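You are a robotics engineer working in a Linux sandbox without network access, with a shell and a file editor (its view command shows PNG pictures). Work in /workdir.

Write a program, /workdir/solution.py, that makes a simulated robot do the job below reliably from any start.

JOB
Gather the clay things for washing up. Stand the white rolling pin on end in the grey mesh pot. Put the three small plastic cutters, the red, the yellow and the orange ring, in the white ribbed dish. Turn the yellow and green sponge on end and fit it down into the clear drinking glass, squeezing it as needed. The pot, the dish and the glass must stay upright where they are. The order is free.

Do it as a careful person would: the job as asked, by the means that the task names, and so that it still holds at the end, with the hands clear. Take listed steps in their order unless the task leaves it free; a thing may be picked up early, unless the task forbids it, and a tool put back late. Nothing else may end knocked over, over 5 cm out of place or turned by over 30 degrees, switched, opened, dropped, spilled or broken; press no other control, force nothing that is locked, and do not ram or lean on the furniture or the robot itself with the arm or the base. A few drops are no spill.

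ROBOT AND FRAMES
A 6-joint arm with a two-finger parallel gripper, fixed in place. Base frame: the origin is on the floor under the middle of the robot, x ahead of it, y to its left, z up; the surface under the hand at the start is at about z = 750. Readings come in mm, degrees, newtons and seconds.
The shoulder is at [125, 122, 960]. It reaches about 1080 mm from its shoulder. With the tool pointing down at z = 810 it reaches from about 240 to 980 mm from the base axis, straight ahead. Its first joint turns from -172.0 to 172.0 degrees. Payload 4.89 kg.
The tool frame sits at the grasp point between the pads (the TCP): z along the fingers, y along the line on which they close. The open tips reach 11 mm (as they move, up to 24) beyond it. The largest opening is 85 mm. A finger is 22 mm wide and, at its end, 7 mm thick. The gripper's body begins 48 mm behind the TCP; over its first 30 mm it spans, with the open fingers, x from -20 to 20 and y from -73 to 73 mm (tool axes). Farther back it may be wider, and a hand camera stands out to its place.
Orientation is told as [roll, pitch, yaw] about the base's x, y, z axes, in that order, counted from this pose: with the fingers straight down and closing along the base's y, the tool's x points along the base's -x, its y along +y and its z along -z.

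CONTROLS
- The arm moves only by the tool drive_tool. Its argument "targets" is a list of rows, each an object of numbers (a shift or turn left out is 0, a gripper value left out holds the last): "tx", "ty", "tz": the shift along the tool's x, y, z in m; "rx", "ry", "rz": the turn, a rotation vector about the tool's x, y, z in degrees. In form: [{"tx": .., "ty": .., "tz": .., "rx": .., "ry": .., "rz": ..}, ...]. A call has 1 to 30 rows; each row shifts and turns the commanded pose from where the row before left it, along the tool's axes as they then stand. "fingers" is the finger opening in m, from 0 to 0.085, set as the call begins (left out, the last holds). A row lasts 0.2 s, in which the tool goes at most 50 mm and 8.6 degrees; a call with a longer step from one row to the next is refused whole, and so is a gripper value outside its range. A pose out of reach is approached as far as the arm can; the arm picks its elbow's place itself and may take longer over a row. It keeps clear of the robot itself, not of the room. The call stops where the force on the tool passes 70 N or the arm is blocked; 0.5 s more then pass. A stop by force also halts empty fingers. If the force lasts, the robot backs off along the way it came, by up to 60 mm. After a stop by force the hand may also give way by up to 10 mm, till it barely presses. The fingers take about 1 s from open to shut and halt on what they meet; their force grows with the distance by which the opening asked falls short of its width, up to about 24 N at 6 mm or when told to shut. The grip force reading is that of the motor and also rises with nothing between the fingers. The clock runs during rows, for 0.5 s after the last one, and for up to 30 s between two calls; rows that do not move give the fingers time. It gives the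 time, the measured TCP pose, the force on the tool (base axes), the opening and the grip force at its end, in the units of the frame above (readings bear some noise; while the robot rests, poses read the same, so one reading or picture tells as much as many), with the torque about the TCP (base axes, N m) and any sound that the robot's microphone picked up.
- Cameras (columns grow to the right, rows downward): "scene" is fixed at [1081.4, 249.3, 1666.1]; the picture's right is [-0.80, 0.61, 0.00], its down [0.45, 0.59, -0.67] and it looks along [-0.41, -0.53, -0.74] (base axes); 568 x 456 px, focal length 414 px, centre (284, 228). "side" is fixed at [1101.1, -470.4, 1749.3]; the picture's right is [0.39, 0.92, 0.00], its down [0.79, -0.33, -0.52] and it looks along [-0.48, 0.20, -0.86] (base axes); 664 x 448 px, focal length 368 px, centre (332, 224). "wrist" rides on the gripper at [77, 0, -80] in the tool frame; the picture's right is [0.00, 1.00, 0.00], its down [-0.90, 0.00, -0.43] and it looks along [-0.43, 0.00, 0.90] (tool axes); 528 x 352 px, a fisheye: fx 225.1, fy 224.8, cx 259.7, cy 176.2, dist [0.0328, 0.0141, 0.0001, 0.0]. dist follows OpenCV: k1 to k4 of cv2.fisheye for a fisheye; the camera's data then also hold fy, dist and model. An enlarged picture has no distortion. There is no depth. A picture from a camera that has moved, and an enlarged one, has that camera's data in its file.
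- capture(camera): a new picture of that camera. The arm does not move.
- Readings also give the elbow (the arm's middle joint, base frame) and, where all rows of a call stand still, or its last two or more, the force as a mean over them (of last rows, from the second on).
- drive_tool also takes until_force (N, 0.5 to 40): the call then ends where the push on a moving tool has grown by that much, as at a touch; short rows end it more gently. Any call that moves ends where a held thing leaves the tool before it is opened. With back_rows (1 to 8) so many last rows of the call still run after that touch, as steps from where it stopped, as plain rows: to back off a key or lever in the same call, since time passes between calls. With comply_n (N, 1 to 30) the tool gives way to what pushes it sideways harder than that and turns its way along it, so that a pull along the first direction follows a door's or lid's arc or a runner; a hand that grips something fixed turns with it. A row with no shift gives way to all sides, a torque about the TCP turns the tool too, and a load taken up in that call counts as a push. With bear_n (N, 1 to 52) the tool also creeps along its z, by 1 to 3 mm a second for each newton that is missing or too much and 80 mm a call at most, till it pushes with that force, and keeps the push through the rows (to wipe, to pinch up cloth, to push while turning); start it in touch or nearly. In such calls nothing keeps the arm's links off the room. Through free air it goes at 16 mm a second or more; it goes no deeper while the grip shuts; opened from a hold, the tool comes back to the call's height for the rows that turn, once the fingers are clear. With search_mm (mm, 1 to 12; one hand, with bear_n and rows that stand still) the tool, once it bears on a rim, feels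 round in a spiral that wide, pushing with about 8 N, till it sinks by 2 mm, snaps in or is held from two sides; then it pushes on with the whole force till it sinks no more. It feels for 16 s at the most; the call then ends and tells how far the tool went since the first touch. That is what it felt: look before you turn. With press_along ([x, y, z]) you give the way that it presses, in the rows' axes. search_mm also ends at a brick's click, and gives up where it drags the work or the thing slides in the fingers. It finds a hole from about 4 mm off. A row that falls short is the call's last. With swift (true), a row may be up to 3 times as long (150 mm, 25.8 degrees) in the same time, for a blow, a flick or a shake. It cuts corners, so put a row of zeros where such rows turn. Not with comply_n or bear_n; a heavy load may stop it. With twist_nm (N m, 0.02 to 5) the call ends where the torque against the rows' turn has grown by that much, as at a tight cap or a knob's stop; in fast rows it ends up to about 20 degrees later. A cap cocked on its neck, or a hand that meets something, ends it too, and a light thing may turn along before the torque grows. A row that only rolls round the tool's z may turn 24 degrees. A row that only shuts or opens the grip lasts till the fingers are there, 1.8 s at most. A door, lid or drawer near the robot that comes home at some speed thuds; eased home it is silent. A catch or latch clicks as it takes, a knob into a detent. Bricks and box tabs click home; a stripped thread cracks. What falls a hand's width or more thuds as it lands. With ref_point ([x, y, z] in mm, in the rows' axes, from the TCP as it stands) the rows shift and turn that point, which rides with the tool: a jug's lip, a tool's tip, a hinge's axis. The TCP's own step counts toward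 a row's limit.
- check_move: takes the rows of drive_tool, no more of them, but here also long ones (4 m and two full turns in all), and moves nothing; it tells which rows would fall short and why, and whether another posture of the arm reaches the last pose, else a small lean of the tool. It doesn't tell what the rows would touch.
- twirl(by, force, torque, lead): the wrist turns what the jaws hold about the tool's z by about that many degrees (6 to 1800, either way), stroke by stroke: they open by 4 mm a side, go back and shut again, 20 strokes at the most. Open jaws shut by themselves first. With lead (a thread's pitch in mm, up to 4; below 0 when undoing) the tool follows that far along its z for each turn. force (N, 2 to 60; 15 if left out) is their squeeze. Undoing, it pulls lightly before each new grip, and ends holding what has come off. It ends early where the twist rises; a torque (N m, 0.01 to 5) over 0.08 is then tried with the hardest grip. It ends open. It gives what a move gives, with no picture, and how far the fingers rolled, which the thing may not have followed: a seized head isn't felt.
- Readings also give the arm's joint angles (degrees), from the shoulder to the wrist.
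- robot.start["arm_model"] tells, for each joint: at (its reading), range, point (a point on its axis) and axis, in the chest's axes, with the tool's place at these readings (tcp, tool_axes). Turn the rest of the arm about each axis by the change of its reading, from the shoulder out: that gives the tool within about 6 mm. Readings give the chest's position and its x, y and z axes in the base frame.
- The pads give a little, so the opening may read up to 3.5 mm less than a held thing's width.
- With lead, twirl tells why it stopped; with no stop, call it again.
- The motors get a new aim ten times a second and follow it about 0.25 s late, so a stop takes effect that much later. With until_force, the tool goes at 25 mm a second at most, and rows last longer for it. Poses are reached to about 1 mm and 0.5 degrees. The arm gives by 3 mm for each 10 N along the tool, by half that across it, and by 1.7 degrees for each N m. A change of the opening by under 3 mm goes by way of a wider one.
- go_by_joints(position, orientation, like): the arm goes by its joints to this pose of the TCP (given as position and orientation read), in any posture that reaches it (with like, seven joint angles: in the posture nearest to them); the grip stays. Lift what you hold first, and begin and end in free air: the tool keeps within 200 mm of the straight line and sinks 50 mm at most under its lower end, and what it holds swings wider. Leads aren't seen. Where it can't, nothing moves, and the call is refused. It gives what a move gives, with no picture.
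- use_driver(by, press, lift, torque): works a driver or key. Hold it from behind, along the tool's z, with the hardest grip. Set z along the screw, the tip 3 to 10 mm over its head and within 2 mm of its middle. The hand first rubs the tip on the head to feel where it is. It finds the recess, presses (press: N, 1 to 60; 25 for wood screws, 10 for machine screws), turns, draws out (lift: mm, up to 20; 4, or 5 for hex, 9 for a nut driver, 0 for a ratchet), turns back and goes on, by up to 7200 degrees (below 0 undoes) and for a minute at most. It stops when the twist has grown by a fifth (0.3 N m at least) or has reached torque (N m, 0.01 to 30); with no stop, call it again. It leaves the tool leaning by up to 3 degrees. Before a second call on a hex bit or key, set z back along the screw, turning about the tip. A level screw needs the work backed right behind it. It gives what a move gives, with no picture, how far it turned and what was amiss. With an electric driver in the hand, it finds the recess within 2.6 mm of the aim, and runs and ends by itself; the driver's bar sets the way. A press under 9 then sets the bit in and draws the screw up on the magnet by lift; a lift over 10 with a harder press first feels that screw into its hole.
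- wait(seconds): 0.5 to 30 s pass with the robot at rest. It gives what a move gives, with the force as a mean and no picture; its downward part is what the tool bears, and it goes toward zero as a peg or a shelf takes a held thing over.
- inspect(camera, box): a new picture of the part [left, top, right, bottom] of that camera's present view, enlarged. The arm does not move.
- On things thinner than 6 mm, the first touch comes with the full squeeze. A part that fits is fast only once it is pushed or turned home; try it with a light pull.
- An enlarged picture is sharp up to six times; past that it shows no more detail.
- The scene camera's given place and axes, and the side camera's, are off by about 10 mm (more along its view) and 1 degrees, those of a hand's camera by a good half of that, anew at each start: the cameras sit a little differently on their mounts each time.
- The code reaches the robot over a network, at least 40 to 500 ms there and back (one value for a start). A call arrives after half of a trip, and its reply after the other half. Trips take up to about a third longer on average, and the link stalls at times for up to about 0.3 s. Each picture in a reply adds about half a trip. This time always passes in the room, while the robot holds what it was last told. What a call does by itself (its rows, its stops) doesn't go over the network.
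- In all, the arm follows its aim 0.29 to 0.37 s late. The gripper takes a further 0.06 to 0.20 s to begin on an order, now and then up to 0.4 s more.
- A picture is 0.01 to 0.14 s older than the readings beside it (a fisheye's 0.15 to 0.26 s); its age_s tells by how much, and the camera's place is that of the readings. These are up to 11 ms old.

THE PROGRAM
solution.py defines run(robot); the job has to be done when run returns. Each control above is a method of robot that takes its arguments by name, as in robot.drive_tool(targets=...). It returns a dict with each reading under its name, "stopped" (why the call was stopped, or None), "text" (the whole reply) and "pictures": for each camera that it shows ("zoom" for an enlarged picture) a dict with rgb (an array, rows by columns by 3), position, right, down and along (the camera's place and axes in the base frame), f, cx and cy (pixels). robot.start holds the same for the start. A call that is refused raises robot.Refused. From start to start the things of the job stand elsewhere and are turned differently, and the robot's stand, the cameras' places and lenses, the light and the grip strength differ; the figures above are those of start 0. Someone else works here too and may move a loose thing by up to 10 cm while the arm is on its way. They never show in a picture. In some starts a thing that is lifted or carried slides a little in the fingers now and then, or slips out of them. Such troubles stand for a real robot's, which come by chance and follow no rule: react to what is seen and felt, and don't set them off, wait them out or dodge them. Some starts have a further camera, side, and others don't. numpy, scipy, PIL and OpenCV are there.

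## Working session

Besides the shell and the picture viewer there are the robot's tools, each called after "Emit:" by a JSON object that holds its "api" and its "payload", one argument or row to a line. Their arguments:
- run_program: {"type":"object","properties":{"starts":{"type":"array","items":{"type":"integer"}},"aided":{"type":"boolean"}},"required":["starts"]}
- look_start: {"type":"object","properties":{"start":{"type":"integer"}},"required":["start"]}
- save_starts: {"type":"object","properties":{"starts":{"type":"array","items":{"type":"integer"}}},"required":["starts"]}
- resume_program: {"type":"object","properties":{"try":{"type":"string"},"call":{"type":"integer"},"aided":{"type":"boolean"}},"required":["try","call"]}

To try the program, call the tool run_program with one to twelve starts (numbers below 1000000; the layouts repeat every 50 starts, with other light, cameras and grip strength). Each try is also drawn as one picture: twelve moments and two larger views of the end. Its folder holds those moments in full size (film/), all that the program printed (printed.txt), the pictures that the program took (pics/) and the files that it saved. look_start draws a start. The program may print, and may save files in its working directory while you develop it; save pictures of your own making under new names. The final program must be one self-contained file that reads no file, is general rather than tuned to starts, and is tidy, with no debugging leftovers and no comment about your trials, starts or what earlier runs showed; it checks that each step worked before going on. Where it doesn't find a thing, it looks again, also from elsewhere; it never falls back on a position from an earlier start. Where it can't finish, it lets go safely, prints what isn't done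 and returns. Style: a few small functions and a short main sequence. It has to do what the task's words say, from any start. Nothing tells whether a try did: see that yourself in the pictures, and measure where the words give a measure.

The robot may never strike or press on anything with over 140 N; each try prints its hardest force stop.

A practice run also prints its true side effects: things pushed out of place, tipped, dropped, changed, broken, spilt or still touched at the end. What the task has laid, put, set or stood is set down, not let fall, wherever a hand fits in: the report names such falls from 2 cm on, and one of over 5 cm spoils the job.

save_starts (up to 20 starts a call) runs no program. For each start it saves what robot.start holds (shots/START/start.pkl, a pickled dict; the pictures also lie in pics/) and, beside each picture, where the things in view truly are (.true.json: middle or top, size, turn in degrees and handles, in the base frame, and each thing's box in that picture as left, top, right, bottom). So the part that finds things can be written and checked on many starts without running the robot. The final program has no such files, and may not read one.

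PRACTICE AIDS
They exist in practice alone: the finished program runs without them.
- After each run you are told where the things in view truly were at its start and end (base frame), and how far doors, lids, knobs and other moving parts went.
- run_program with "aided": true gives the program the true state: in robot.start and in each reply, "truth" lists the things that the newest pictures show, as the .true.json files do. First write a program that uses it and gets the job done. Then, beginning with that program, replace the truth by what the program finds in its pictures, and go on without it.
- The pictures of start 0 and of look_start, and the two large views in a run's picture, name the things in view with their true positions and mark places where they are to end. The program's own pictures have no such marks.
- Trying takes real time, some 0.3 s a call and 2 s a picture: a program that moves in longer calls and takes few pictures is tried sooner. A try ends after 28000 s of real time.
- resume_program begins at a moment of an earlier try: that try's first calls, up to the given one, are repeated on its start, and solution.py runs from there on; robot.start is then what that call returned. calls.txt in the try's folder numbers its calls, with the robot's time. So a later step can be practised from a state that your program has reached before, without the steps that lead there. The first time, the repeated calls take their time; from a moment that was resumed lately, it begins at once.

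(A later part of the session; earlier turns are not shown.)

Emit:
{"api": "run_program", "payload": {
  "starts": [140,144,132,134,149,137,165,128,112,138,139,103]
}}

```text
start 140: the program ran to its end; ended at 418 s after 149 calls; force stops 0; side effects: none; picture: runs/035_start140/film.png
truly, at the start (base frame, mm): rolling pin middle [619.0, -459.0, 764.0], turned 41.0 degrees; tool pot middle [480.0, -460.0, 799.0], turned -90.0 degrees; red dot cutter middle [624.0, -293.0, 756.0], turned -90.0 degrees; sorting dish middle [1029.0, -227.0, 773.0], turned -64.0 degrees; yellow dot cutter middle [631.0, -316.0, 756.0], turned -105.0 degrees; orange ring cutter middle [442.0, -316.0, 755.0], turned 86.0 degrees; sponge middle [1050.0, 247.0, 766.0]; rinse glass middle [1059.0, -24.0, 796.0], turned 91.0 degrees; clay scale tare button middle [554.0, 280.0, 769.0], slid to -0.0 (shut 0.0, open 2.0); clear bead tray middle [626.0, 61.0, 753.0], turned -90.0 degrees; large white clay block middle [627.0, -32.0, 762.0]; clay scale middle [640.0, 335.0, 759.0], turned -90.0 degrees; small white clay block middle [611.0, -53.0, 756.0]; plain black clay disc middle [556.0, -71.0, 758.0]; daisy charm middle [491.0, -73.0, 758.0], turned -90.0 degrees; two-flower charm middle [509.0, -79.0, 758.0], turned -160.0 degrees
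truly, at the end (base frame, mm): rolling pin middle [479.0, -459.0, 866.0], turned 78.0 degrees; tool pot middle [480.0, -460.0, 799.0], turned -90.0 degrees; red dot cutter middle [1044.0, -225.0, 764.0], turned -180.0 degrees; sorting dish middle [1029.0, -227.0, 773.0], turned -64.0 degrees; yellow dot cutter middle [1015.0, -227.0, 765.0], turned -176.0 degrees; orange ring cutter middle [1051.0, -241.0, 766.0], turned -178.0 degrees; sponge middle [1059.0, -24.0, 810.0]; rinse glass middle [1059.0, -24.0, 796.0], turned 91.0 degrees; dark purple clay offcut middle [686.0, -253.0, 775.0]; ochre clay lump middle [621.0, -139.0, 758.0]; crumpled violet clay lump middle [664.0, -148.0, 758.0]; oblong lilac clay lump middle [680.0, -173.0, 756.0]; plain black clay disc middle [527.0, -128.0, 758.0]; wrapped purple clay block middle [692.0, -261.0, 760.0], turned -86.0 degrees; plain black clay disc middle [543.0, -115.0, 758.0]; plain black clay disc middle [570.0, -102.0, 758.0]
truly, parts that move: clay scale tare button slides from 0 (shut) to 2 (open) mm: -0 at the start, -0 to -0 on the way, -0 at the end; dial turns from 0 (shut) to 355 (open) degrees: 0 at the start, 0 to 0 on the way, 0 at the end; UV lamp start key slides from 0 (shut) to 2 (open) mm: -0 at the start, -0 to -0 on the way, -0 at the end; UV lamp drawer slides from 0 (shut) to 85 (open) mm: 0 at the start, 0 to 0 on the way, 0 at the end; pliers handle turns from 0 (shut) to 14 (open) degrees: -0 at the start, -0 to -0 on the way, -0 at the end

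start 144: the program ran to its end; ended at 344 s after 144 calls; force stops 0; side effects: none; picture: runs/035_start144/film.png
truly, at the start (base frame, mm): rolling pin middle [569.0, -459.0, 764.0], turned 41.0 degrees; tool pot middle [430.0, -460.0, 799.0], turned -90.0 degrees; red dot cutter middle [574.0, -293.0, 756.0], turned -90.0 degrees; sorting dish middle [937.0, -257.0, 773.0], turned -3.0 degrees; yellow dot cutter middle [581.0, -316.0, 756.0], turned -105.0 degrees; orange ring cutter middle [382.0, -375.0, 755.0], turned -93.0 degrees; sponge middle [1082.0, 128.0, 766.0]; rinse glass middle [844.0, -46.0, 796.0], turned 10.0 degrees; large white clay block middle [577.0, -32.0, 762.0]; small white clay block middle [561.0, -53.0, 756.0]; tan clay lump middle [607.0, -76.0, 757.0]; small clear tub middle [621.0, -45.0, 758.0], turned -125.0 degrees; purple clay slab middle [576.0, -88.0, 755.0]; plain black clay disc middle [506.0, -71.0, 758.0]; plain black clay disc middle [511.0, -84.0, 758.0]; plain black clay disc middle [506.0, -99.0, 758.0]
truly, at the end (base frame, mm): rolling pin middle [431.0, -460.0, 866.0], turned 150.0 degrees; tool pot middle [430.0, -460.0, 799.0], turned -90.0 degrees; red dot cutter middle [946.0, -270.0, 764.0], turned -60.0 degrees; sorting dish middle [937.0, -257.0, 773.0], turned -3.0 degrees; yellow dot cutter middle [925.0, -250.0, 764.0], turned -116.0 degrees; orange ring cutter middle [954.0, -249.0, 763.0], turned -141.0 degrees; sponge middle [844.0, -46.0, 809.0]; rinse glass middle [844.0, -46.0, 796.0], turned 10.0 degrees; dark purple clay offcut middle [636.0, -253.0, 775.0]; oblong lilac clay lump middle [630.0, -173.0, 756.0]; crumpled violet clay lump middle [614.0, -148.0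, 758.0]; wrapped purple clay block middle [642.0, -261.0, 760.0], turned -86.0 degrees; ochre clay lump middle [571.0, -139.0, 758.0]; pink clay lump middle [633.0, -132.0, 759.0]; resin jar lid middle [765.0, -300.0, 801.0], turned -98.0 degrees; plain black clay disc middle [520.0, -134.0, 758.0]
truly, parts that move: dial turns from 0 (shut) to 355 (open) degrees: 0 at the start, 0 to 0 on the way, 0 at the end; UV lamp start key slides from 0 (shut) to 2 (open) mm: -0 at the start, -0 to -0 on the way, -0 at the end; UV lamp drawer slides from 0 (shut) to 85 (open) mm: 0 at the start, 0 to 0 on the way, 0 at the end; pliers handle turns from 0 (shut) to 14 (open) degrees: -0 at the start, -0 to -0 on the way, -0 at the end

start 132: the program ran to its end; ended at 335 s after 143 calls; force stops 0; side effects: none; picture: runs/035_start132/film.png
truly, at the start (base frame, mm): rolling pin middle [569.0, -459.0, 764.0], turned 41.0 degrees; tool pot middle [430.0, -460.0, 799.0], turned -90.0 degrees; red dot cutter middle [574.0, -293.0, 756.0], turned -90.0 degrees; sorting dish middle [923.0, -279.0, 773.0], turned -157.0 degrees; yellow dot cutter middle [581.0, -316.0, 756.0], turned -105.0 degrees; orange ring cutter middle [481.0, -276.0, 755.0], turned 102.0 degrees; sponge middle [1058.0, 179.0, 766.0]; rinse glass middle [892.0, -80.0, 796.0], turned 140.0 degrees; ochre clay lump middle [571.0, -139.0, 758.0]; plain black clay disc middle [524.0, -88.0, 758.0]; plain black clay disc middle [506.0, -116.0, 758.0]; crumpled violet clay lump middle [614.0, -148.0, 758.0]; plain black clay disc middle [506.0, -99.0, 758.0]; purple clay slab middle [576.0, -88.0, 755.0]; plain black clay disc middle [511.0, -84.0, 758.0]; plain black clay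 disc middle [493.0, -115.0, 758.0]
truly, at the end (base frame, mm): rolling pin middle [428.0, -460.0, 866.0], turned 179.0 degrees; tool pot middle [430.0, -460.0, 799.0], turned -90.0 degrees; red dot cutter middle [930.0, -293.0, 764.0], turned -60.0 degrees; sorting dish middle [923.0, -279.0, 773.0], turned -157.0 degrees; yellow dot cutter middle [912.0, -273.0, 764.0], turned -116.0 degrees; orange ring cutter middle [939.0, -269.0, 763.0], turned -141.0 degrees; sponge middle [892.0, -81.0, 809.0]; rinse glass middle [892.0, -80.0, 796.0], turned 140.0 degrees; dark purple clay offcut middle [636.0, -253.0, 775.0]; oblong lilac clay lump middle [630.0, -173.0, 756.0]; crumpled violet clay lump middle [614.0, -148.0, 758.0]; wrapped purple clay block middle [642.0, -261.0, 760.0], turned -86.0 degrees; ochre clay lump middle [571.0, -139.0, 758.0]; pink clay lump middle [633.0, -132.0, 759.0]; resin jar lid middle [765.0, -300.0, 801.0], turned -98.0 degrees; plain black clay disc middle [520.0, -134.0, 758.0]
truly, parts that move: dial turns from 0 (shut) to 355 (open) degrees: 0 at the start, 0 to 0 on the way, 0 at the end; UV lamp start key slides from 0 (shut) to 2 (open) mm: -0 at the start, -0 to -0 on the way, -0 at the end; UV lamp drawer slides from 0 (shut) to 85 (open) mm: 0 at the start, 0 to 0 on the way, 0 at the end; pliers handle turns from 0 (shut) to 14 (open) degrees: -0 at the start, -0 to -0 on the way, -0 at the end

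start 134: the program ran to its end; ended at 380 s after 144 calls; force stops 0; side effects: none; picture: runs/035_start134/film.png
truly, at the start (base frame, mm): rolling pin middle [569.0, -509.0, 764.0], turned 41.0 degrees; tool pot middle [419.0, -544.0, 799.0], turned 90.0 degrees; red dot cutter middle [574.0, -343.0, 756.0], turned -90.0 degrees; sorting dish middle [963.0, -345.0, 773.0], turned -23.0 degrees; yellow dot cutter middle [580.0, -366.0, 756.0], turned -105.0 degrees; orange ring cutter middle [398.0, -357.0, 755.0], turned -13.0 degrees; sponge middle [1066.0, 157.0, 766.0]; rinse glass middle [904.0, -114.0, 796.0], turned 9.0 degrees; black clay patty middle [446.0, -357.0, 753.0]; oval steel scraper middle [445.0, -401.0, 752.0], turned 8.0 degrees; dark purple clay offcut middle [636.0, -303.0, 775.0]; wrapped purple clay block middle [642.0, -311.0, 760.0], turned -86.0 degrees; ball stylus middle [570.0, -553.0, 755.0], turned 41.0 degrees; daisy charm middle [421.0, -229.0, 758.0], turned -90.0 degrees; two-flower charm middle [432.0, -214.0, 758.0], turned -150.0 degrees; baking tile middle [464.0, -211.0, 753.0], turned -90.0 degrees
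truly, at the end (base frame, mm): rolling pin middle [418.0, -544.0, 866.0], turned -160.0 degrees; tool pot middle [419.0, -544.0, 799.0], turned 90.0 degrees; red dot cutter middle [970.0, -365.0, 764.0], turned -59.0 degrees; sorting dish middle [963.0, -345.0, 773.0], turned -23.0 degrees; yellow dot cutter middle [954.0, -340.0, 764.0], turned -117.0 degrees; orange ring cutter middle [982.0, -333.0, 763.0], turned 24.0 degrees; sponge middle [904.0, -114.0, 809.0]; rinse glass middle [904.0, -114.0, 796.0], turned 9.0 degrees; dark purple clay offcut middle [636.0, -303.0, 775.0]; crumpled violet clay lump middle [614.0, -198.0, 758.0]; pink clay lump middle [633.0, -182.0, 759.0]; ochre clay lump middle [571.0, -189.0, 758.0]; oblong lilac clay lump middle [630.0, -223.0, 756.0]; tan clay lump middle [607.0, -126.0, 757.0]; purple clay slab middle [576.0, -138.0, 755.0]; plain black clay disc middle [520.0, -167.0, 758.0]
truly, parts that move: dial turns from 0 (shut) to 355 (open) degrees: 0 at the start, 0 to 0 on the way, 0 at the end; UV lamp start key slides from 0 (shut) to 2 (open) mm: -0 at the start, -0 to -0 on the way, -0 at the end; UV lamp drawer slides from 0 (shut) to 85 (open) mm: 0 at the start, 0 to 0 on the way, 0 at the end; pliers handle turns from 0 (shut) to 14 (open) degrees: -0 at the start, -0 to -0 on the way, -0 at the end

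start 149: the program ran to its end; ended at 340 s after 141 calls; force stops 0; side effects: none; picture: runs/035_start149/film.png
truly, at the start (base frame, mm): rolling pin middle [569.0, -459.0, 764.0], turned 41.0 degrees; tool pot middle [407.0, -510.0, 799.0], turned 96.0 degrees; red dot cutter middle [574.0, -293.0, 756.0], turned -90.0 degrees; sorting dish middle [1011.0, -397.0, 773.0], turned 49.0 degrees; yellow dot cutter middle [581.0, -316.0, 756.0], turned -105.0 degrees; orange ring cutter middle [504.0, -321.0, 755.0], turned 74.0 degrees; sponge middle [1050.0, 79.0, 766.0]; rinse glass middle [878.0, -92.0, 796.0], turned -179.0 degrees; clear bead tray middle [576.0, 61.0, 753.0], turned -90.0 degrees; large white clay block middle [577.0, -32.0, 762.0]; small clear tub middle [621.0, -45.0, 758.0], turned -125.0 degrees; small white clay block middle [561.0, -53.0, 756.0]; baked white round middle [716.0, 12.0, 751.0], turned -90.0 degrees; tan clay lump middle [607.0, -76.0, 757.0]; baked white round middle [731.0, 36.0, 751.0], turned -90.0 degrees; clay scale tare button middle [504.0, 280.0, 769.0], slid to -0.0 (shut 0.0, open 2.0)
truly, at the end (base frame, mm): rolling pin middle [409.0, -510.0, 866.0], turned -23.0 degrees; tool pot middle [407.0, -510.0, 799.0], turned 96.0 degrees; red dot cutter middle [1030.0, -408.0, 764.0], turned 150.0 degrees; sorting dish middle [1011.0, -397.0, 773.0], turned 49.0 degrees; yellow dot cutter middle [1003.0, -394.0, 764.0], turned 153.0 degrees; orange ring cutter middle [1013.0, -402.0, 768.0], turned 2.0 degrees; sponge middle [878.0, -93.0, 810.0]; rinse glass middle [878.0, -92.0, 796.0], turned -179.0 degrees; dark purple clay offcut middle [636.0, -253.0, 775.0]; oblong lilac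 clay lump middle [630.0, -172.0, 756.0]; crumpled violet clay lump middle [614.0, -148.0, 758.0]; wrapped purple clay block middle [642.0, -261.0, 760.0], turned -86.0 degrees; ochre clay lump middle [571.0, -139.0, 758.0]; pink clay lump middle [633.0, -132.0, 759.0]; resin jar lid middle [765.0, -300.0, 801.0], turned -98.0 degrees; plain black clay disc middle [520.0, -134.0, 758.0]
truly, parts that move: clay scale tare button slides from 0 (shut) to 2 (open) mm: -0 at the start, -0 to -0 on the way, -0 at the end; dial turns from 0 (shut) to 355 (open) degrees: 0 at the start, 0 to 0 on the way, 0 at the end; UV lamp start key slides from 0 (shut) to 2 (open) mm: -0 at the start, -0 to -0 on the way, -0 at the end; UV lamp drawer slides from 0 (shut) to 85 (open) mm: 0 at the start, 0 to 0 on the way, 0 at the end; pliers handle turns from 0 (shut) to 14 (open) degrees: -0 at the start, -0 to -0 on the way, -0 at the end

start 137: the program ran to its end; ended at 378 s after 143 calls; force stops 0; side effects: none; picture: runs/035_start137/film.png
truly, at the start (base frame, mm): rolling pin middle [569.0, -459.0, 764.0], turned 41.0 degrees; tool pot middle [411.0, -534.0, 799.0], turned -9.0 degrees; sorting dish middle [1034.0, -318.0, 773.0], turned 144.0 degrees; sponge middle [1028.0, 99.0, 766.0]; rinse glass middle [914.0, -90.0, 796.0], turned 22.0 degrees
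truly, at the end (base frame, mm): rolling pin middle [411.0, -532.0, 866.0], turned -23.0 degrees; tool pot middle [411.0, -534.0, 799.0], turned -9.0 degrees; red dot cutter middle [1052.0, -319.0, 764.0], turned -176.0 degrees; sorting dish middle [1034.0, -318.0, 773.0], turned 144.0 degrees; yellow dot cutter middle [1020.0, -316.0, 765.0], turned -180.0 degrees; orange ring cutter middle [1046.0, -330.0, 766.0], turned 146.0 degrees; sponge middle [914.0, -90.0, 809.0]; rinse glass middle [914.0, -90.0, 796.0], turned 22.0 degrees; dark purple clay offcut middle [636.0, -253.0, 775.0]; oblong lilac clay lump middle [630.0, -172.0, 756.0]; crumpled violet clay lump middle [614.0, -148.0, 758.0]; wrapped purple clay block middle [642.0, -261.0, 760.0], turned -86.0 degrees; ochre clay lump middle [571.0, -139.0, 758.0]; pink clay lump middle [633.0, -132.0, 759.0]; resin jar lid middle [765.0, -300.0, 801.0], turned -98.0 degrees; plain black clay disc middle [534.0, -134.0, 758.0]
truly, parts that move: clay scale tare button slides from 0 (shut) to 2 (open) mm: -0 at the start, -0 to -0 on the way, -0 at the end; dial turns from 0 (shut) to 355 (open) degrees: 0 at the start, 0 to 0 on the way, 0 at the end; UV lamp start key slides from 0 (shut) to 2 (open) mm: -0 at the start, -0 to -0 on the way, -0 at the end; UV lamp drawer slides from 0 (shut) to 85 (open) mm: 0 at the start, 0 to 0 on the way, 0 at the end; pliers handle turns from 0 (shut) to 14 (open) degrees: -0 at the start, -0 to -0 on the way, -0 at the end

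start 165: the program ran to its end; ended at 377 s after 147 calls; force stops 0; side effects: none; picture: runs/035_start165/film.png
truly, at the start (base frame, mm): rolling pin middle [619.0, -509.0, 764.0], turned 41.0 degrees; tool pot middle [480.0, -510.0, 799.0], turned -90.0 degrees; red dot cutter middle [624.0, -343.0, 756.0], turned -90.0 degrees; sorting dish middle [1037.0, -347.0, 773.0], turned -3.0 degrees; yellow dot cutter middle [631.0, -366.0, 756.0], turned -105.0 degrees; orange ring cutter middle [547.0, -359.0, 755.0], turned -67.0 degrees; sponge middle [1040.0, -7.0, 766.0]; rinse glass middle [997.0, -231.0, 796.0], turned 11.0 degrees; large white clay block middle [627.0, -82.0, 762.0]; small white clay block middle [611.0, -103.0, 756.0]; cream clay bead middle [609.0, -31.0, 753.0], turned -120.0 degrees; pink clay bead middle [593.0, -31.0, 753.0], turned -138.0 degrees; cream clay bead middle [638.0, -31.0, 753.0], turned -70.0 degrees; cream clay bead middle [601.0, -21.0, 753.0], turned 10.0 degrees; cream clay bead middle [617.0, -19.0, 753.0], turned -10.0 degrees; small clear tub middle [671.0, -95.0, 758.0], turned -125.0 degrees
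truly, at the end (base frame, mm): rolling pin middle [481.0, -509.0, 866.0], turned -175.0 degrees; tool pot middle [480.0, -510.0, 799.0], turned -90.0 degrees; red dot cutter middle [1051.0, -352.0, 764.0], turned 147.0 degrees; sorting dish middle [1037.0, -347.0, 773.0], turned -3.0 degrees; yellow dot cutter middle [1031.0, -341.0, 765.0], turned 151.0 degrees; orange ring cutter middle [1050.0, -352.0, 776.0], turned -141.0 degrees; sponge middle [996.0, -230.0, 810.0]; rinse glass middle [997.0, -230.0, 796.0], turned 11.0 degrees; ochre clay lump middle [621.0, -189.0, 758.0]; plain black clay disc middle [584.0, -184.0, 758.0]; plain black clay disc middle [570.0, -184.0, 758.0]; plain black clay disc middle [583.0, -169.0, 758.0]; plain black clay disc middle [570.0, -167.0, 758.0]; plain black clay disc middle [556.0, -181.0, 758.0]; plain black clay disc middle [583.0, -153.0, 758.0]; plain black clay disc middle [556.0, -166.0, 758.0]
truly, parts that move: dial turns from 0 (shut) to 355 (open) degrees: 0 at the start, 0 to 0 on the way, 0 at the end; UV lamp start key slides from 0 (shut) to 2 (open) mm: -0 at the start, -0 to -0 on the way, -0 at the end; pliers handle turns from 0 (shut) to 14 (open) degrees: -0 at the start, -0 to -0 on the way, -0 at the end; UV lamp drawer slides from 0 (shut) to 85 (open) mm: 0 at the start, 0 to 0 on the way, 0 at the end

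start 128: the program ran to its end; ended at 407 s after 145 calls; force stops 0; side effects: none; picture: runs/035_start128/film.png
truly, at the start (base frame, mm): rolling pin middle [619.0, -409.0, 764.0], turned 41.0 degrees; tool pot middle [469.0, -484.0, 799.0], turned -1.0 degrees; red dot cutter middle [624.0, -243.0, 756.0], turned -90.0 degrees; sorting dish middle [1022.0, -10.0, 773.0], turned -151.0 degrees; yellow dot cutter middle [631.0, -266.0, 756.0], turned -105.0 degrees; orange ring cutter middle [578.0, -235.0, 755.0], turned 80.0 degrees; sponge middle [1040.0, 306.0, 766.0]; rinse glass middle [781.0, 168.0, 796.0], turned -67.0 degrees; clay scale tare button middle [554.0, 330.0, 769.0], slid to -0.0 (shut 0.0, open 2.0); clay scale middle [640.0, 385.0, 759.0], turned -90.0 degrees; clear bead tray middle [626.0, 111.0, 753.0], turned -90.0 degrees; sheeter thickness dial middle [590.0, 554.0, 855.0], turned to 0.0 degrees (shut 0.0, open 100.0); daisy charm middle [456.0, -25.0, 758.0], turned -90.0 degrees; daisy charm middle [491.0, -23.0, 758.0], turned -90.0 degrees; daisy charm middle [474.0, -26.0, 758.0], turned -90.0 degrees; two-flower charm middle [509.0, -29.0, 758.0], turned -160.0 degrees
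truly, at the end (base frame, mm): rolling pin middle [468.0, -482.0, 866.0], turned -150.0 degrees; tool pot middle [469.0, -484.0, 799.0], turned -1.0 degrees; red dot cutter middle [1043.0, -23.0, 764.0], turned -32.0 degrees; sorting dish middle [1022.0, -10.0, 773.0], turned -151.0 degrees; yellow dot cutter middle [1013.0, -9.0, 764.0], turned -86.0 degrees; orange ring cutter middle [1036.0, -10.0, 766.0], turned 179.0 degrees; sponge middle [781.0, 168.0, 809.0]; rinse glass middle [781.0, 168.0, 796.0], turned -67.0 degrees; dark purple clay offcut middle [686.0, -203.0, 775.0]; wrapped purple clay block middle [692.0, -211.0, 760.0], turned -86.0 degrees; ochre clay lump middle [621.0, -89.0, 758.0]; oblong lilac clay lump middle [680.0, -122.0, 756.0]; crumpled violet clay lump middle [664.0, -98.0, 758.0]; plain black clay disc middle [570.0, -84.0, 758.0]; black clay patty middle [496.0, -257.0, 753.0]; resin jar lid middle [815.0, -250.0, 801.0], turned -98.0 degrees
truly, parts that move: clay scale tare button slides from 0 (shut) to 2 (open) mm: -0 at the start, -0 to -0 on the way, -0 at the end; sheeter thickness dial turns from 0 (shut) to 100 (open) degrees: 0 at the start, 0 to 0 on the way, 0 at the end; dial turns from 0 (shut) to 355 (open) degrees: 0 at the start, 0 to 0 on the way, 0 at the end; UV lamp start key slides from 0 (shut) to 2 (open) mm: -0 at the start, -0 to -0 on the way, -0 at the end; UV lamp drawer slides from 0 (shut) to 85 (open) mm: 0 at the start, 0 to 0 on the way, 0 at the end; pliers handle turns from 0 (shut) to 14 (open) degrees: -0 at the start, -0 to -0 on the way, -0 at the end

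start 112: the program ran to its end; ended at 350 s after 145 calls; force stops 0; side effects: none; picture: runs/035_start112/film.png
truly, at the start (base frame, mm): rolling pin middle [619.0, -459.0, 764.0], turned 41.0 degrees; tool pot middle [469.0, -503.0, 799.0], turned 174.0 degrees; sorting dish middle [1025.0, -77.0, 773.0], turned 50.0 degrees; yellow dot cutter middle [631.0, -316.0, 756.0], turned -105.0 degrees; orange ring cutter middle [541.0, -309.0, 755.0], turned -159.0 degrees; sponge middle [1059.0, 67.0, 766.0]; rinse glass middle [886.0, -47.0, 796.0], turned -85.0 degrees; oval steel scraper middle [495.0, -351.0, 752.0], turned 8.0 degrees; black clay patty middle [496.0, -307.0, 753.0]; daisy charm middle [471.0, -179.0, 758.0], turned -90.0 degrees
truly, at the end (base frame, mm): rolling pin middle [468.0, -503.0, 866.0], turned 89.0 degrees; tool pot middle [469.0, -503.0, 799.0], turned 174.0 degrees; red dot cutter middle [1040.0, -84.0, 764.0], turned -29.0 degrees; sorting dish middle [1025.0, -77.0, 773.0], turned 50.0 degrees; yellow dot cutter middle [1017.0, -75.0, 764.0], turned -86.0 degrees; orange ring cutter middle [1043.0, -66.0, 763.0], turned -177.0 degrees; sponge middle [886.0, -48.0, 809.0]; rinse glass middle [886.0, -47.0, 796.0], turned -85.0 degrees; dark purple clay offcut middle [686.0, -253.0, 775.0]; ochre clay lump middle [621.0, -139.0, 758.0]; plain black clay disc middle [570.0, -134.0, 758.0]; crumpled violet clay lump middle [664.0, -148.0, 758.0]; oblong lilac clay lump middle [680.0, -173.0, 756.0]; plain black clay disc middle [542.0, -130.0, 758.0]; plain black clay disc middle [556.0, -116.0, 758.0]; plain black clay disc middle [527.0, -128.0, 758.0]
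truly, parts that move: clay scale tare button slides from 0 (shut) to 2 (open) mm: -0 at the start, -0 to -0 on the way, -0 at the end; dial turns from 0 (shut) to 355 (open) degrees: 0 at the start, 0 to 0 on the way, 0 at the end; UV lamp start key slides from 0 (shut) to 2 (open) mm: -0 at the start, -0 to -0 on the way, -0 at the end; UV lamp drawer slides from 0 (shut) to 85 (open) mm: 0 at the start, 0 to 0 on the way, 0 at the end; pliers handle turns from 0 (shut) to 14 (open) degrees: -0 at the start, -0 to -0 on the way, -0 at the end

start 138: the program ran to its end; ended at 323 s after 136 calls; force stops 0; side effects: none; picture: runs/035_start138/film.png
truly, at the start (base frame, mm): rolling pin middle [569.0, -459.0, 764.0], turned 41.0 degrees; tool pot middle [430.0, -460.0, 799.0], turned -90.0 degrees; sorting dish middle [1027.0, -328.0, 773.0], turned 11.0 degrees; orange ring cutter middle [530.0, -360.0, 755.0], turned -90.0 degrees; sponge middle [693.0, 151.0, 766.0]; rinse glass middle [919.0, -205.0, 796.0], turned -71.0 degrees; dark purple clay offcut middle [636.0, -253.0, 775.0]; black clay patty middle [446.0, -307.0, 753.0]; daisy charm middle [421.0, -179.0, 758.0], turned -90.0 degrees; two-flower charm middle [432.0, -164.0, 758.0], turned -150.0 degrees; baking tile middle [464.0, -161.0, 753.0], turned -90.0 degrees; two-flower charm middle [440.0, -148.0, 758.0], turned -60.0 degrees; daisy charm middle [414.0, -162.0, 758.0], turned -90.0 degrees; two-flower charm middle [451.0, -131.0, 758.0], turned -100.0 degrees; oval steel scraper middle [445.0, -351.0, 752.0], turned 8.0 degrees; daisy charm middle [422.0, -145.0, 758.0], turned -90.0 degrees
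truly, at the end (base frame, mm): rolling pin middle [430.0, -462.0, 866.0], turned -138.0 degrees; tool pot middle [430.0, -460.0, 799.0], turned -90.0 degrees; red dot cutter middle [1045.0, -327.0, 764.0], turned 176.0 degrees; sorting dish middle [1027.0, -328.0, 773.0], turned 11.0 degrees; yellow dot cutter middle [1021.0, -329.0, 765.0], turned -179.0 degrees; orange ring cutter middle [1044.0, -327.0, 776.0], turned -168.0 degrees; sponge middle [919.0, -205.0, 809.0]; rinse glass middle [919.0, -205.0, 796.0], turned -71.0 degrees; dark purple clay offcut middle [636.0, -253.0, 775.0]; oblong lilac clay lump middle [630.0, -172.0, 756.0]; crumpled violet clay lump middle [614.0, -148.0, 758.0]; wrapped purple clay block middle [642.0, -261.0, 760.0], turned -86.0 degrees; ochre clay lump middle [571.0, -139.0, 758.0]; pink clay lump middle [633.0, -132.0, 759.0]; resin jar lid middle [765.0, -300.0, 801.0], turned -98.0 degrees; plain black clay disc middle [520.0, -134.0, 758.0]
truly, parts that move: dial turns from 0 (shut) to 355 (open) degrees: 0 at the start, 0 to 0 on the way, 0 at the end; UV lamp start key slides from 0 (shut) to 2 (open) mm: -0 at the start, -0 to -0 on the way, -0 at the end; UV lamp drawer slides from 0 (shut) to 85 (open) mm: 0 at the start, 0 to 0 on the way, 0 at the end; pliers handle turns from 0 (shut) to 14 (open) degrees: -0 at the start, -0 to -0 on the way, -0 at the end; clay scale tare button slides from 0 (shut) to 2 (open) mm: -0 at the start, -0 to -0 on the way, -0 at the end

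start 139: the program ran to its end; ended at 372 s after 143 calls; force stops 0; side effects: none; picture: runs/035_start139/film.png
truly, at the start (base frame, mm): rolling pin middle [569.0, -509.0, 764.0], turned 41.0 degrees; tool pot middle [430.0, -510.0, 799.0], turned -90.0 degrees; red dot cutter middle [574.0, -343.0, 756.0], turned -90.0 degrees; sorting dish middle [973.0, -237.0, 773.0], turned -101.0 degrees; yellow dot cutter middle [580.0, -366.0, 756.0], turned -105.0 degrees; orange ring cutter middle [539.0, -357.0, 755.0], turned 103.0 degrees; sponge middle [1060.0, 21.0, 766.0]; rinse glass middle [854.0, 17.0, 796.0], turned -157.0 degrees; plain black clay disc middle [492.0, -180.0, 758.0]; plain black clay disc middle [493.0, -165.0, 758.0]; plain black clay disc middle [477.0, -178.0, 758.0]; plain black clay disc middle [479.0, -164.0, 758.0]; two-flower charm middle [459.0, -165.0, 758.0], turned -90.0 degrees; plain black clay disc middle [483.0, -135.0, 758.0]; ochre clay lump middle [571.0, -189.0, 758.0]; two-flower charm middle [451.0, -181.0, 758.0], turned -100.0 degrees
truly, at the end (base frame, mm): rolling pin middle [430.0, -510.0, 866.0], turned 180.0 degrees; tool pot middle [430.0, -510.0, 799.0], turned -90.0 degrees; red dot cutter middle [983.0, -251.0, 764.0], turned -60.0 degrees; sorting dish middle [973.0, -237.0, 773.0], turned -101.0 degrees; yellow dot cutter middle [964.0, -234.0, 764.0], turned -117.0 degrees; orange ring cutter middle [991.0, -226.0, 763.0], turned 91.0 degrees; sponge middle [854.0, 17.0, 809.0]; rinse glass middle [854.0, 17.0, 796.0], turned -157.0 degrees; crumpled violet clay lump middle [614.0, -198.0, 758.0]; dark purple clay offcut middle [636.0, -303.0, 775.0]; pink clay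 lump middle [633.0, -182.0, 759.0]; ochre clay lump middle [571.0, -189.0, 758.0]; oblong lilac clay lump middle [630.0, -223.0, 756.0]; plain black clay disc middle [534.0, -184.0, 758.0]; plain black clay disc middle [533.0, -169.0, 758.0]; tan clay lump middle [607.0, -126.0, 757.0]
truly, parts that move: dial turns from 0 (shut) to 355 (open) degrees: 0 at the start, 0 to 0 on the way, 0 at the end; UV lamp start key slides from 0 (shut) to 2 (open) mm: -0 at the start, -0 to -0 on the way, -0 at the end; UV lamp drawer slides from 0 (shut) to 85 (open) mm: 0 at the start, 0 to 0 on the way, 0 at the end; pliers handle turns from 0 (shut) to 14 (open) degrees: -0 at the start, -0 to -0 on the way, -0 at the end

start 103: the program ran to its end; ended at 354 s after 143 calls; force stops 0; side effects: none; picture: runs/035_start103/film.png
truly, at the start (base frame, mm): rolling pin middle [569.0, -409.0, 764.0], turned 41.0 degrees; tool pot middle [417.0, -424.0, 799.0], turned -3.0 degrees; red dot cutter middle [574.0, -243.0, 756.0], turned -90.0 degrees; sorting dish middle [998.0, -240.0, 773.0], turned -90.0 degrees; yellow dot cutter middle [581.0, -266.0, 756.0], turned -105.0 degrees; orange ring cutter middle [426.0, -350.0, 755.0], turned -62.0 degrees; sponge middle [733.0, 131.0, 766.0]; rinse glass middle [886.0, -38.0, 796.0], turned 115.0 degrees; clear bead tray middle [576.0, 111.0, 753.0], turned -90.0 degrees; cream clay bead middle [543.0, 100.0, 753.0], turned -40.0 degrees; pink clay bead middle [529.0, 78.0, 753.0], turned -105.0 degrees; large white clay block middle [577.0, 18.0, 762.0]; small clear tub middle [621.0, 5.0, 758.0], turned -125.0 degrees; small white clay block middle [561.0, -3.0, 756.0]; clay scale tare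 button middle [504.0, 330.0, 769.0], slid to -0.0 (shut 0.0, open 2.0); baked white round middle [716.0, 62.0, 751.0], turned -90.0 degrees
truly, at the end (base frame, mm): rolling pin middle [423.0, -428.0, 866.0], turned -42.0 degrees; tool pot middle [417.0, -424.0, 799.0], turned -3.0 degrees; red dot cutter middle [1012.0, -250.0, 764.0], turned -28.0 degrees; sorting dish middle [998.0, -240.0, 773.0], turned -90.0 degrees; yellow dot cutter middle [987.0, -241.0, 764.0], turned -85.0 degrees; orange ring cutter middle [1017.0, -239.0, 766.0], turned -63.0 degrees; sponge middle [886.0, -38.0, 809.0]; rinse glass middle [886.0, -38.0, 796.0], turned 115.0 degrees; dark purple clay offcut middle [636.0, -203.0, 775.0]; resin jar lid middle [765.0, -250.0, 801.0], turned -98.0 degrees; wrapped purple clay block middle [642.0, -211.0, 760.0], turned -86.0 degrees; oblong lilac clay lump middle [630.0, -123.0, 756.0]; crumpled violet clay lump middle [614.0, -98.0, 758.0]; ochre clay lump middle [571.0, -89.0, 758.0]; pink clay lump middle [633.0, -82.0, 759.0]; plain black clay disc middle [534.0, -84.0, 758.0]
truly, parts that move: clay scale tare button slides from 0 (shut) to 2 (open) mm: -0 at the start, -0 to -0 on the way, -0 at the end; dial turns from 0 (shut) to 355 (open) degrees: 0 at the start, 0 to 0 on the way, 0 at the end; UV lamp start key slides from 0 (shut) to 2 (open) mm: -0 at the start, -0 to -0 on the way, -0 at the end; UV lamp drawer slides from 0 (shut) to 85 (open) mm: 0 at the start, 0 to 0 on the way, 0 at the end; pliers handle turns from 0 (shut) to 14 (open) degrees: -0 at the start, -0 to -0 on the way, -0 at the end
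```

```bash
cd /workdir && for d in runs/035_*; do echo "$d printed:[$(cat $d/printed.txt 2>/dev/null | tr '\n' '|')]"; done; ls runs/035_start138 runs/035_start138/film | head -40; head -5 runs/035_start138/calls.txt | cut -c1-200; grep -il "thud" runs/035_*/*.txt; ls runs/035_start138/pics | tail -50 | tr '\n' ' '
```

```text
runs/035_start103 printed:[]
runs/035_start112 printed:[]
runs/035_start128 printed:[]
runs/035_start132 printed:[]
runs/035_start134 printed:[]
runs/035_start137 printed:[]
runs/035_start138 printed:[]
runs/035_start139 printed:[]
runs/035_start140 printed:[]
runs/035_start144 printed:[]
runs/035_start149 printed:[]
runs/035_start165 printed:[]
runs/035_start138:
calls.txt
film
film.png
pics
printed.txt
solution.py

runs/035_start138/film:
00_0s.png
01_27s.png
02_56s.png
03_76s.png
04_98s.png
05_124s.png
06_142s.png
07_174s.png
08_208s.png
09_248s.png
10_278s.png
11_323s.png
1 2.0 s drive_tool
2 3.8 s drive_tool
3 4.0 s capture
4 8.9 s drive_tool
5 9.1 s capture
089_wrist.json 089_wrist.png 090_zoom.json 090_zoom.png 093_wrist.json 093_wrist.png 095_wrist.json 095_wrist.png 102_wrist.json 102_wrist.png 104_wrist.json 104_wrist.png 110_wrist.json 110_wrist.png 111_wrist.json 111_wrist.png 112_zoom.json 112_zoom.png 115_wrist.json 115_wrist.png 117_wrist.json 117_wrist.png 120_wrist.json 120_wrist.png 125_wrist.json 125_wrist.png 127_wrist.json 127_wrist.png 129_wrist.json 129_wrist.png 132_wrist.json 132_wrist.png 137_wrist.json 137_wrist.png 138_wrist.json 138_wrist.png 144_wrist.json 144_wrist.png 147_wrist.json 147_wrist.png 149_wrist.json 149_wrist.png 155_wrist.json 155_wrist.png 157_wrist.json 157_wrist.png 163_wrist.json 163_wrist.png 164_wrist.json 164_wrist.png 
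```

View /workdir/runs/035_start165/film.png

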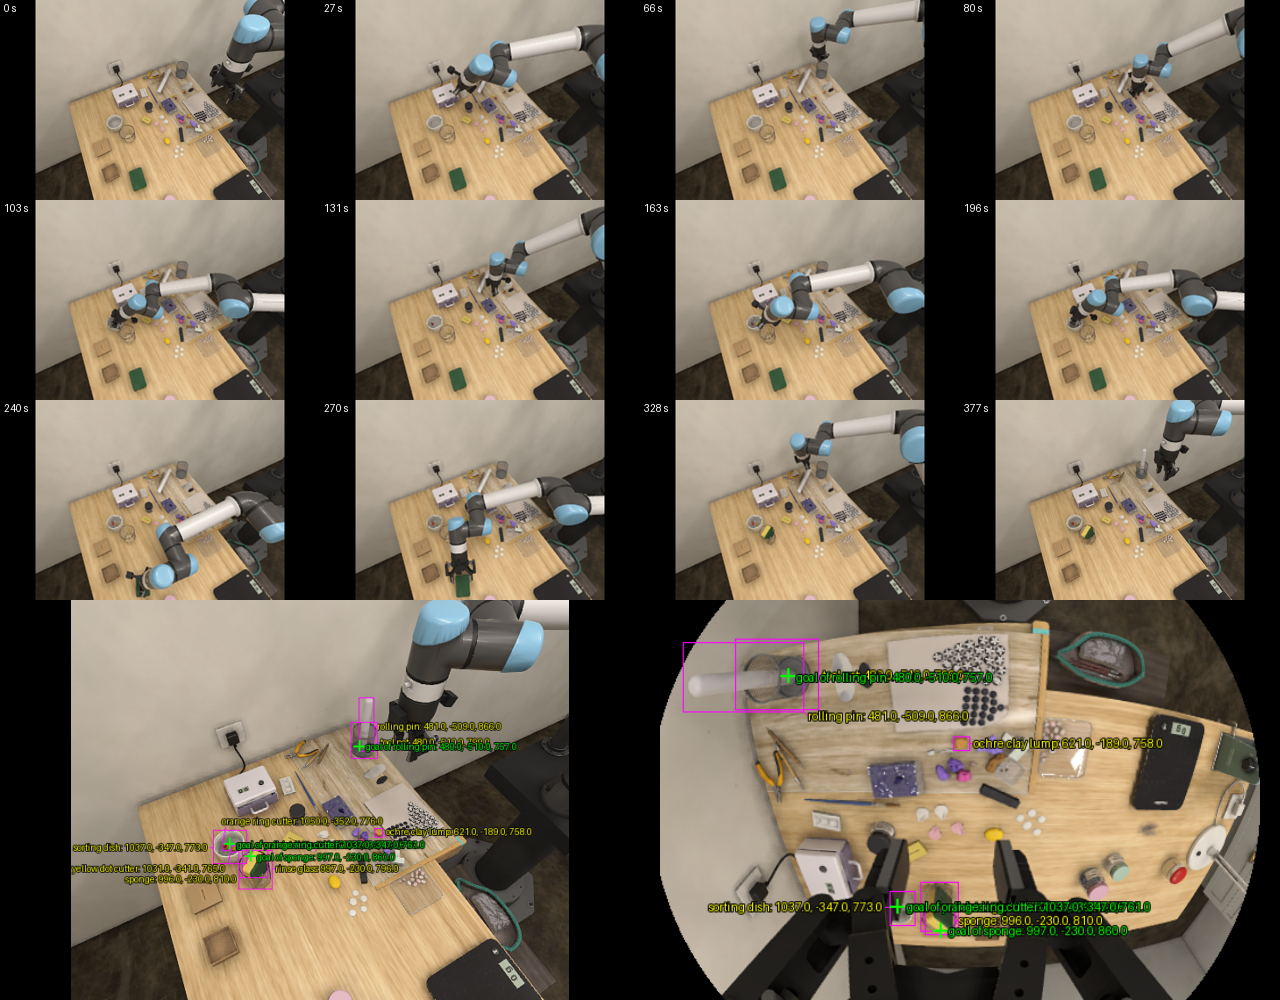

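```bash
cd /workdir && python3 - <<'EOF'
import glob,cv2,numpy as np
T=[];E=[]
for d in sorted(glob.glob('runs/035_*')):
    z=sorted(glob.glob(d+'/pics/*_zoom.png'))[-1]; im=cv2.resize(cv2.imread(z),(210,210)); cv2.putText(im,d[14:],(4,18),0,0.6,(0,0,255),2); T.append(im)
    e=cv2.imread(sorted(glob.glob(d+'/film/*.png'))[-1]); e=cv2.resize(e,(420,337)); cv2.putText(e,d[14:],(4,18),0,0.6,(0,0,255),2); E.append(e)
cv2.imwrite('scratch/dishes.png',np.vstack([np.hstack(T[i:i+6]) for i in (0,6)]))
cv2.imwrite('scratch/ends.png',np.vstack([np.hstack(E[i:i+4]) for i in (0,4,8)]))
EOF
```

```text
(no output)
```

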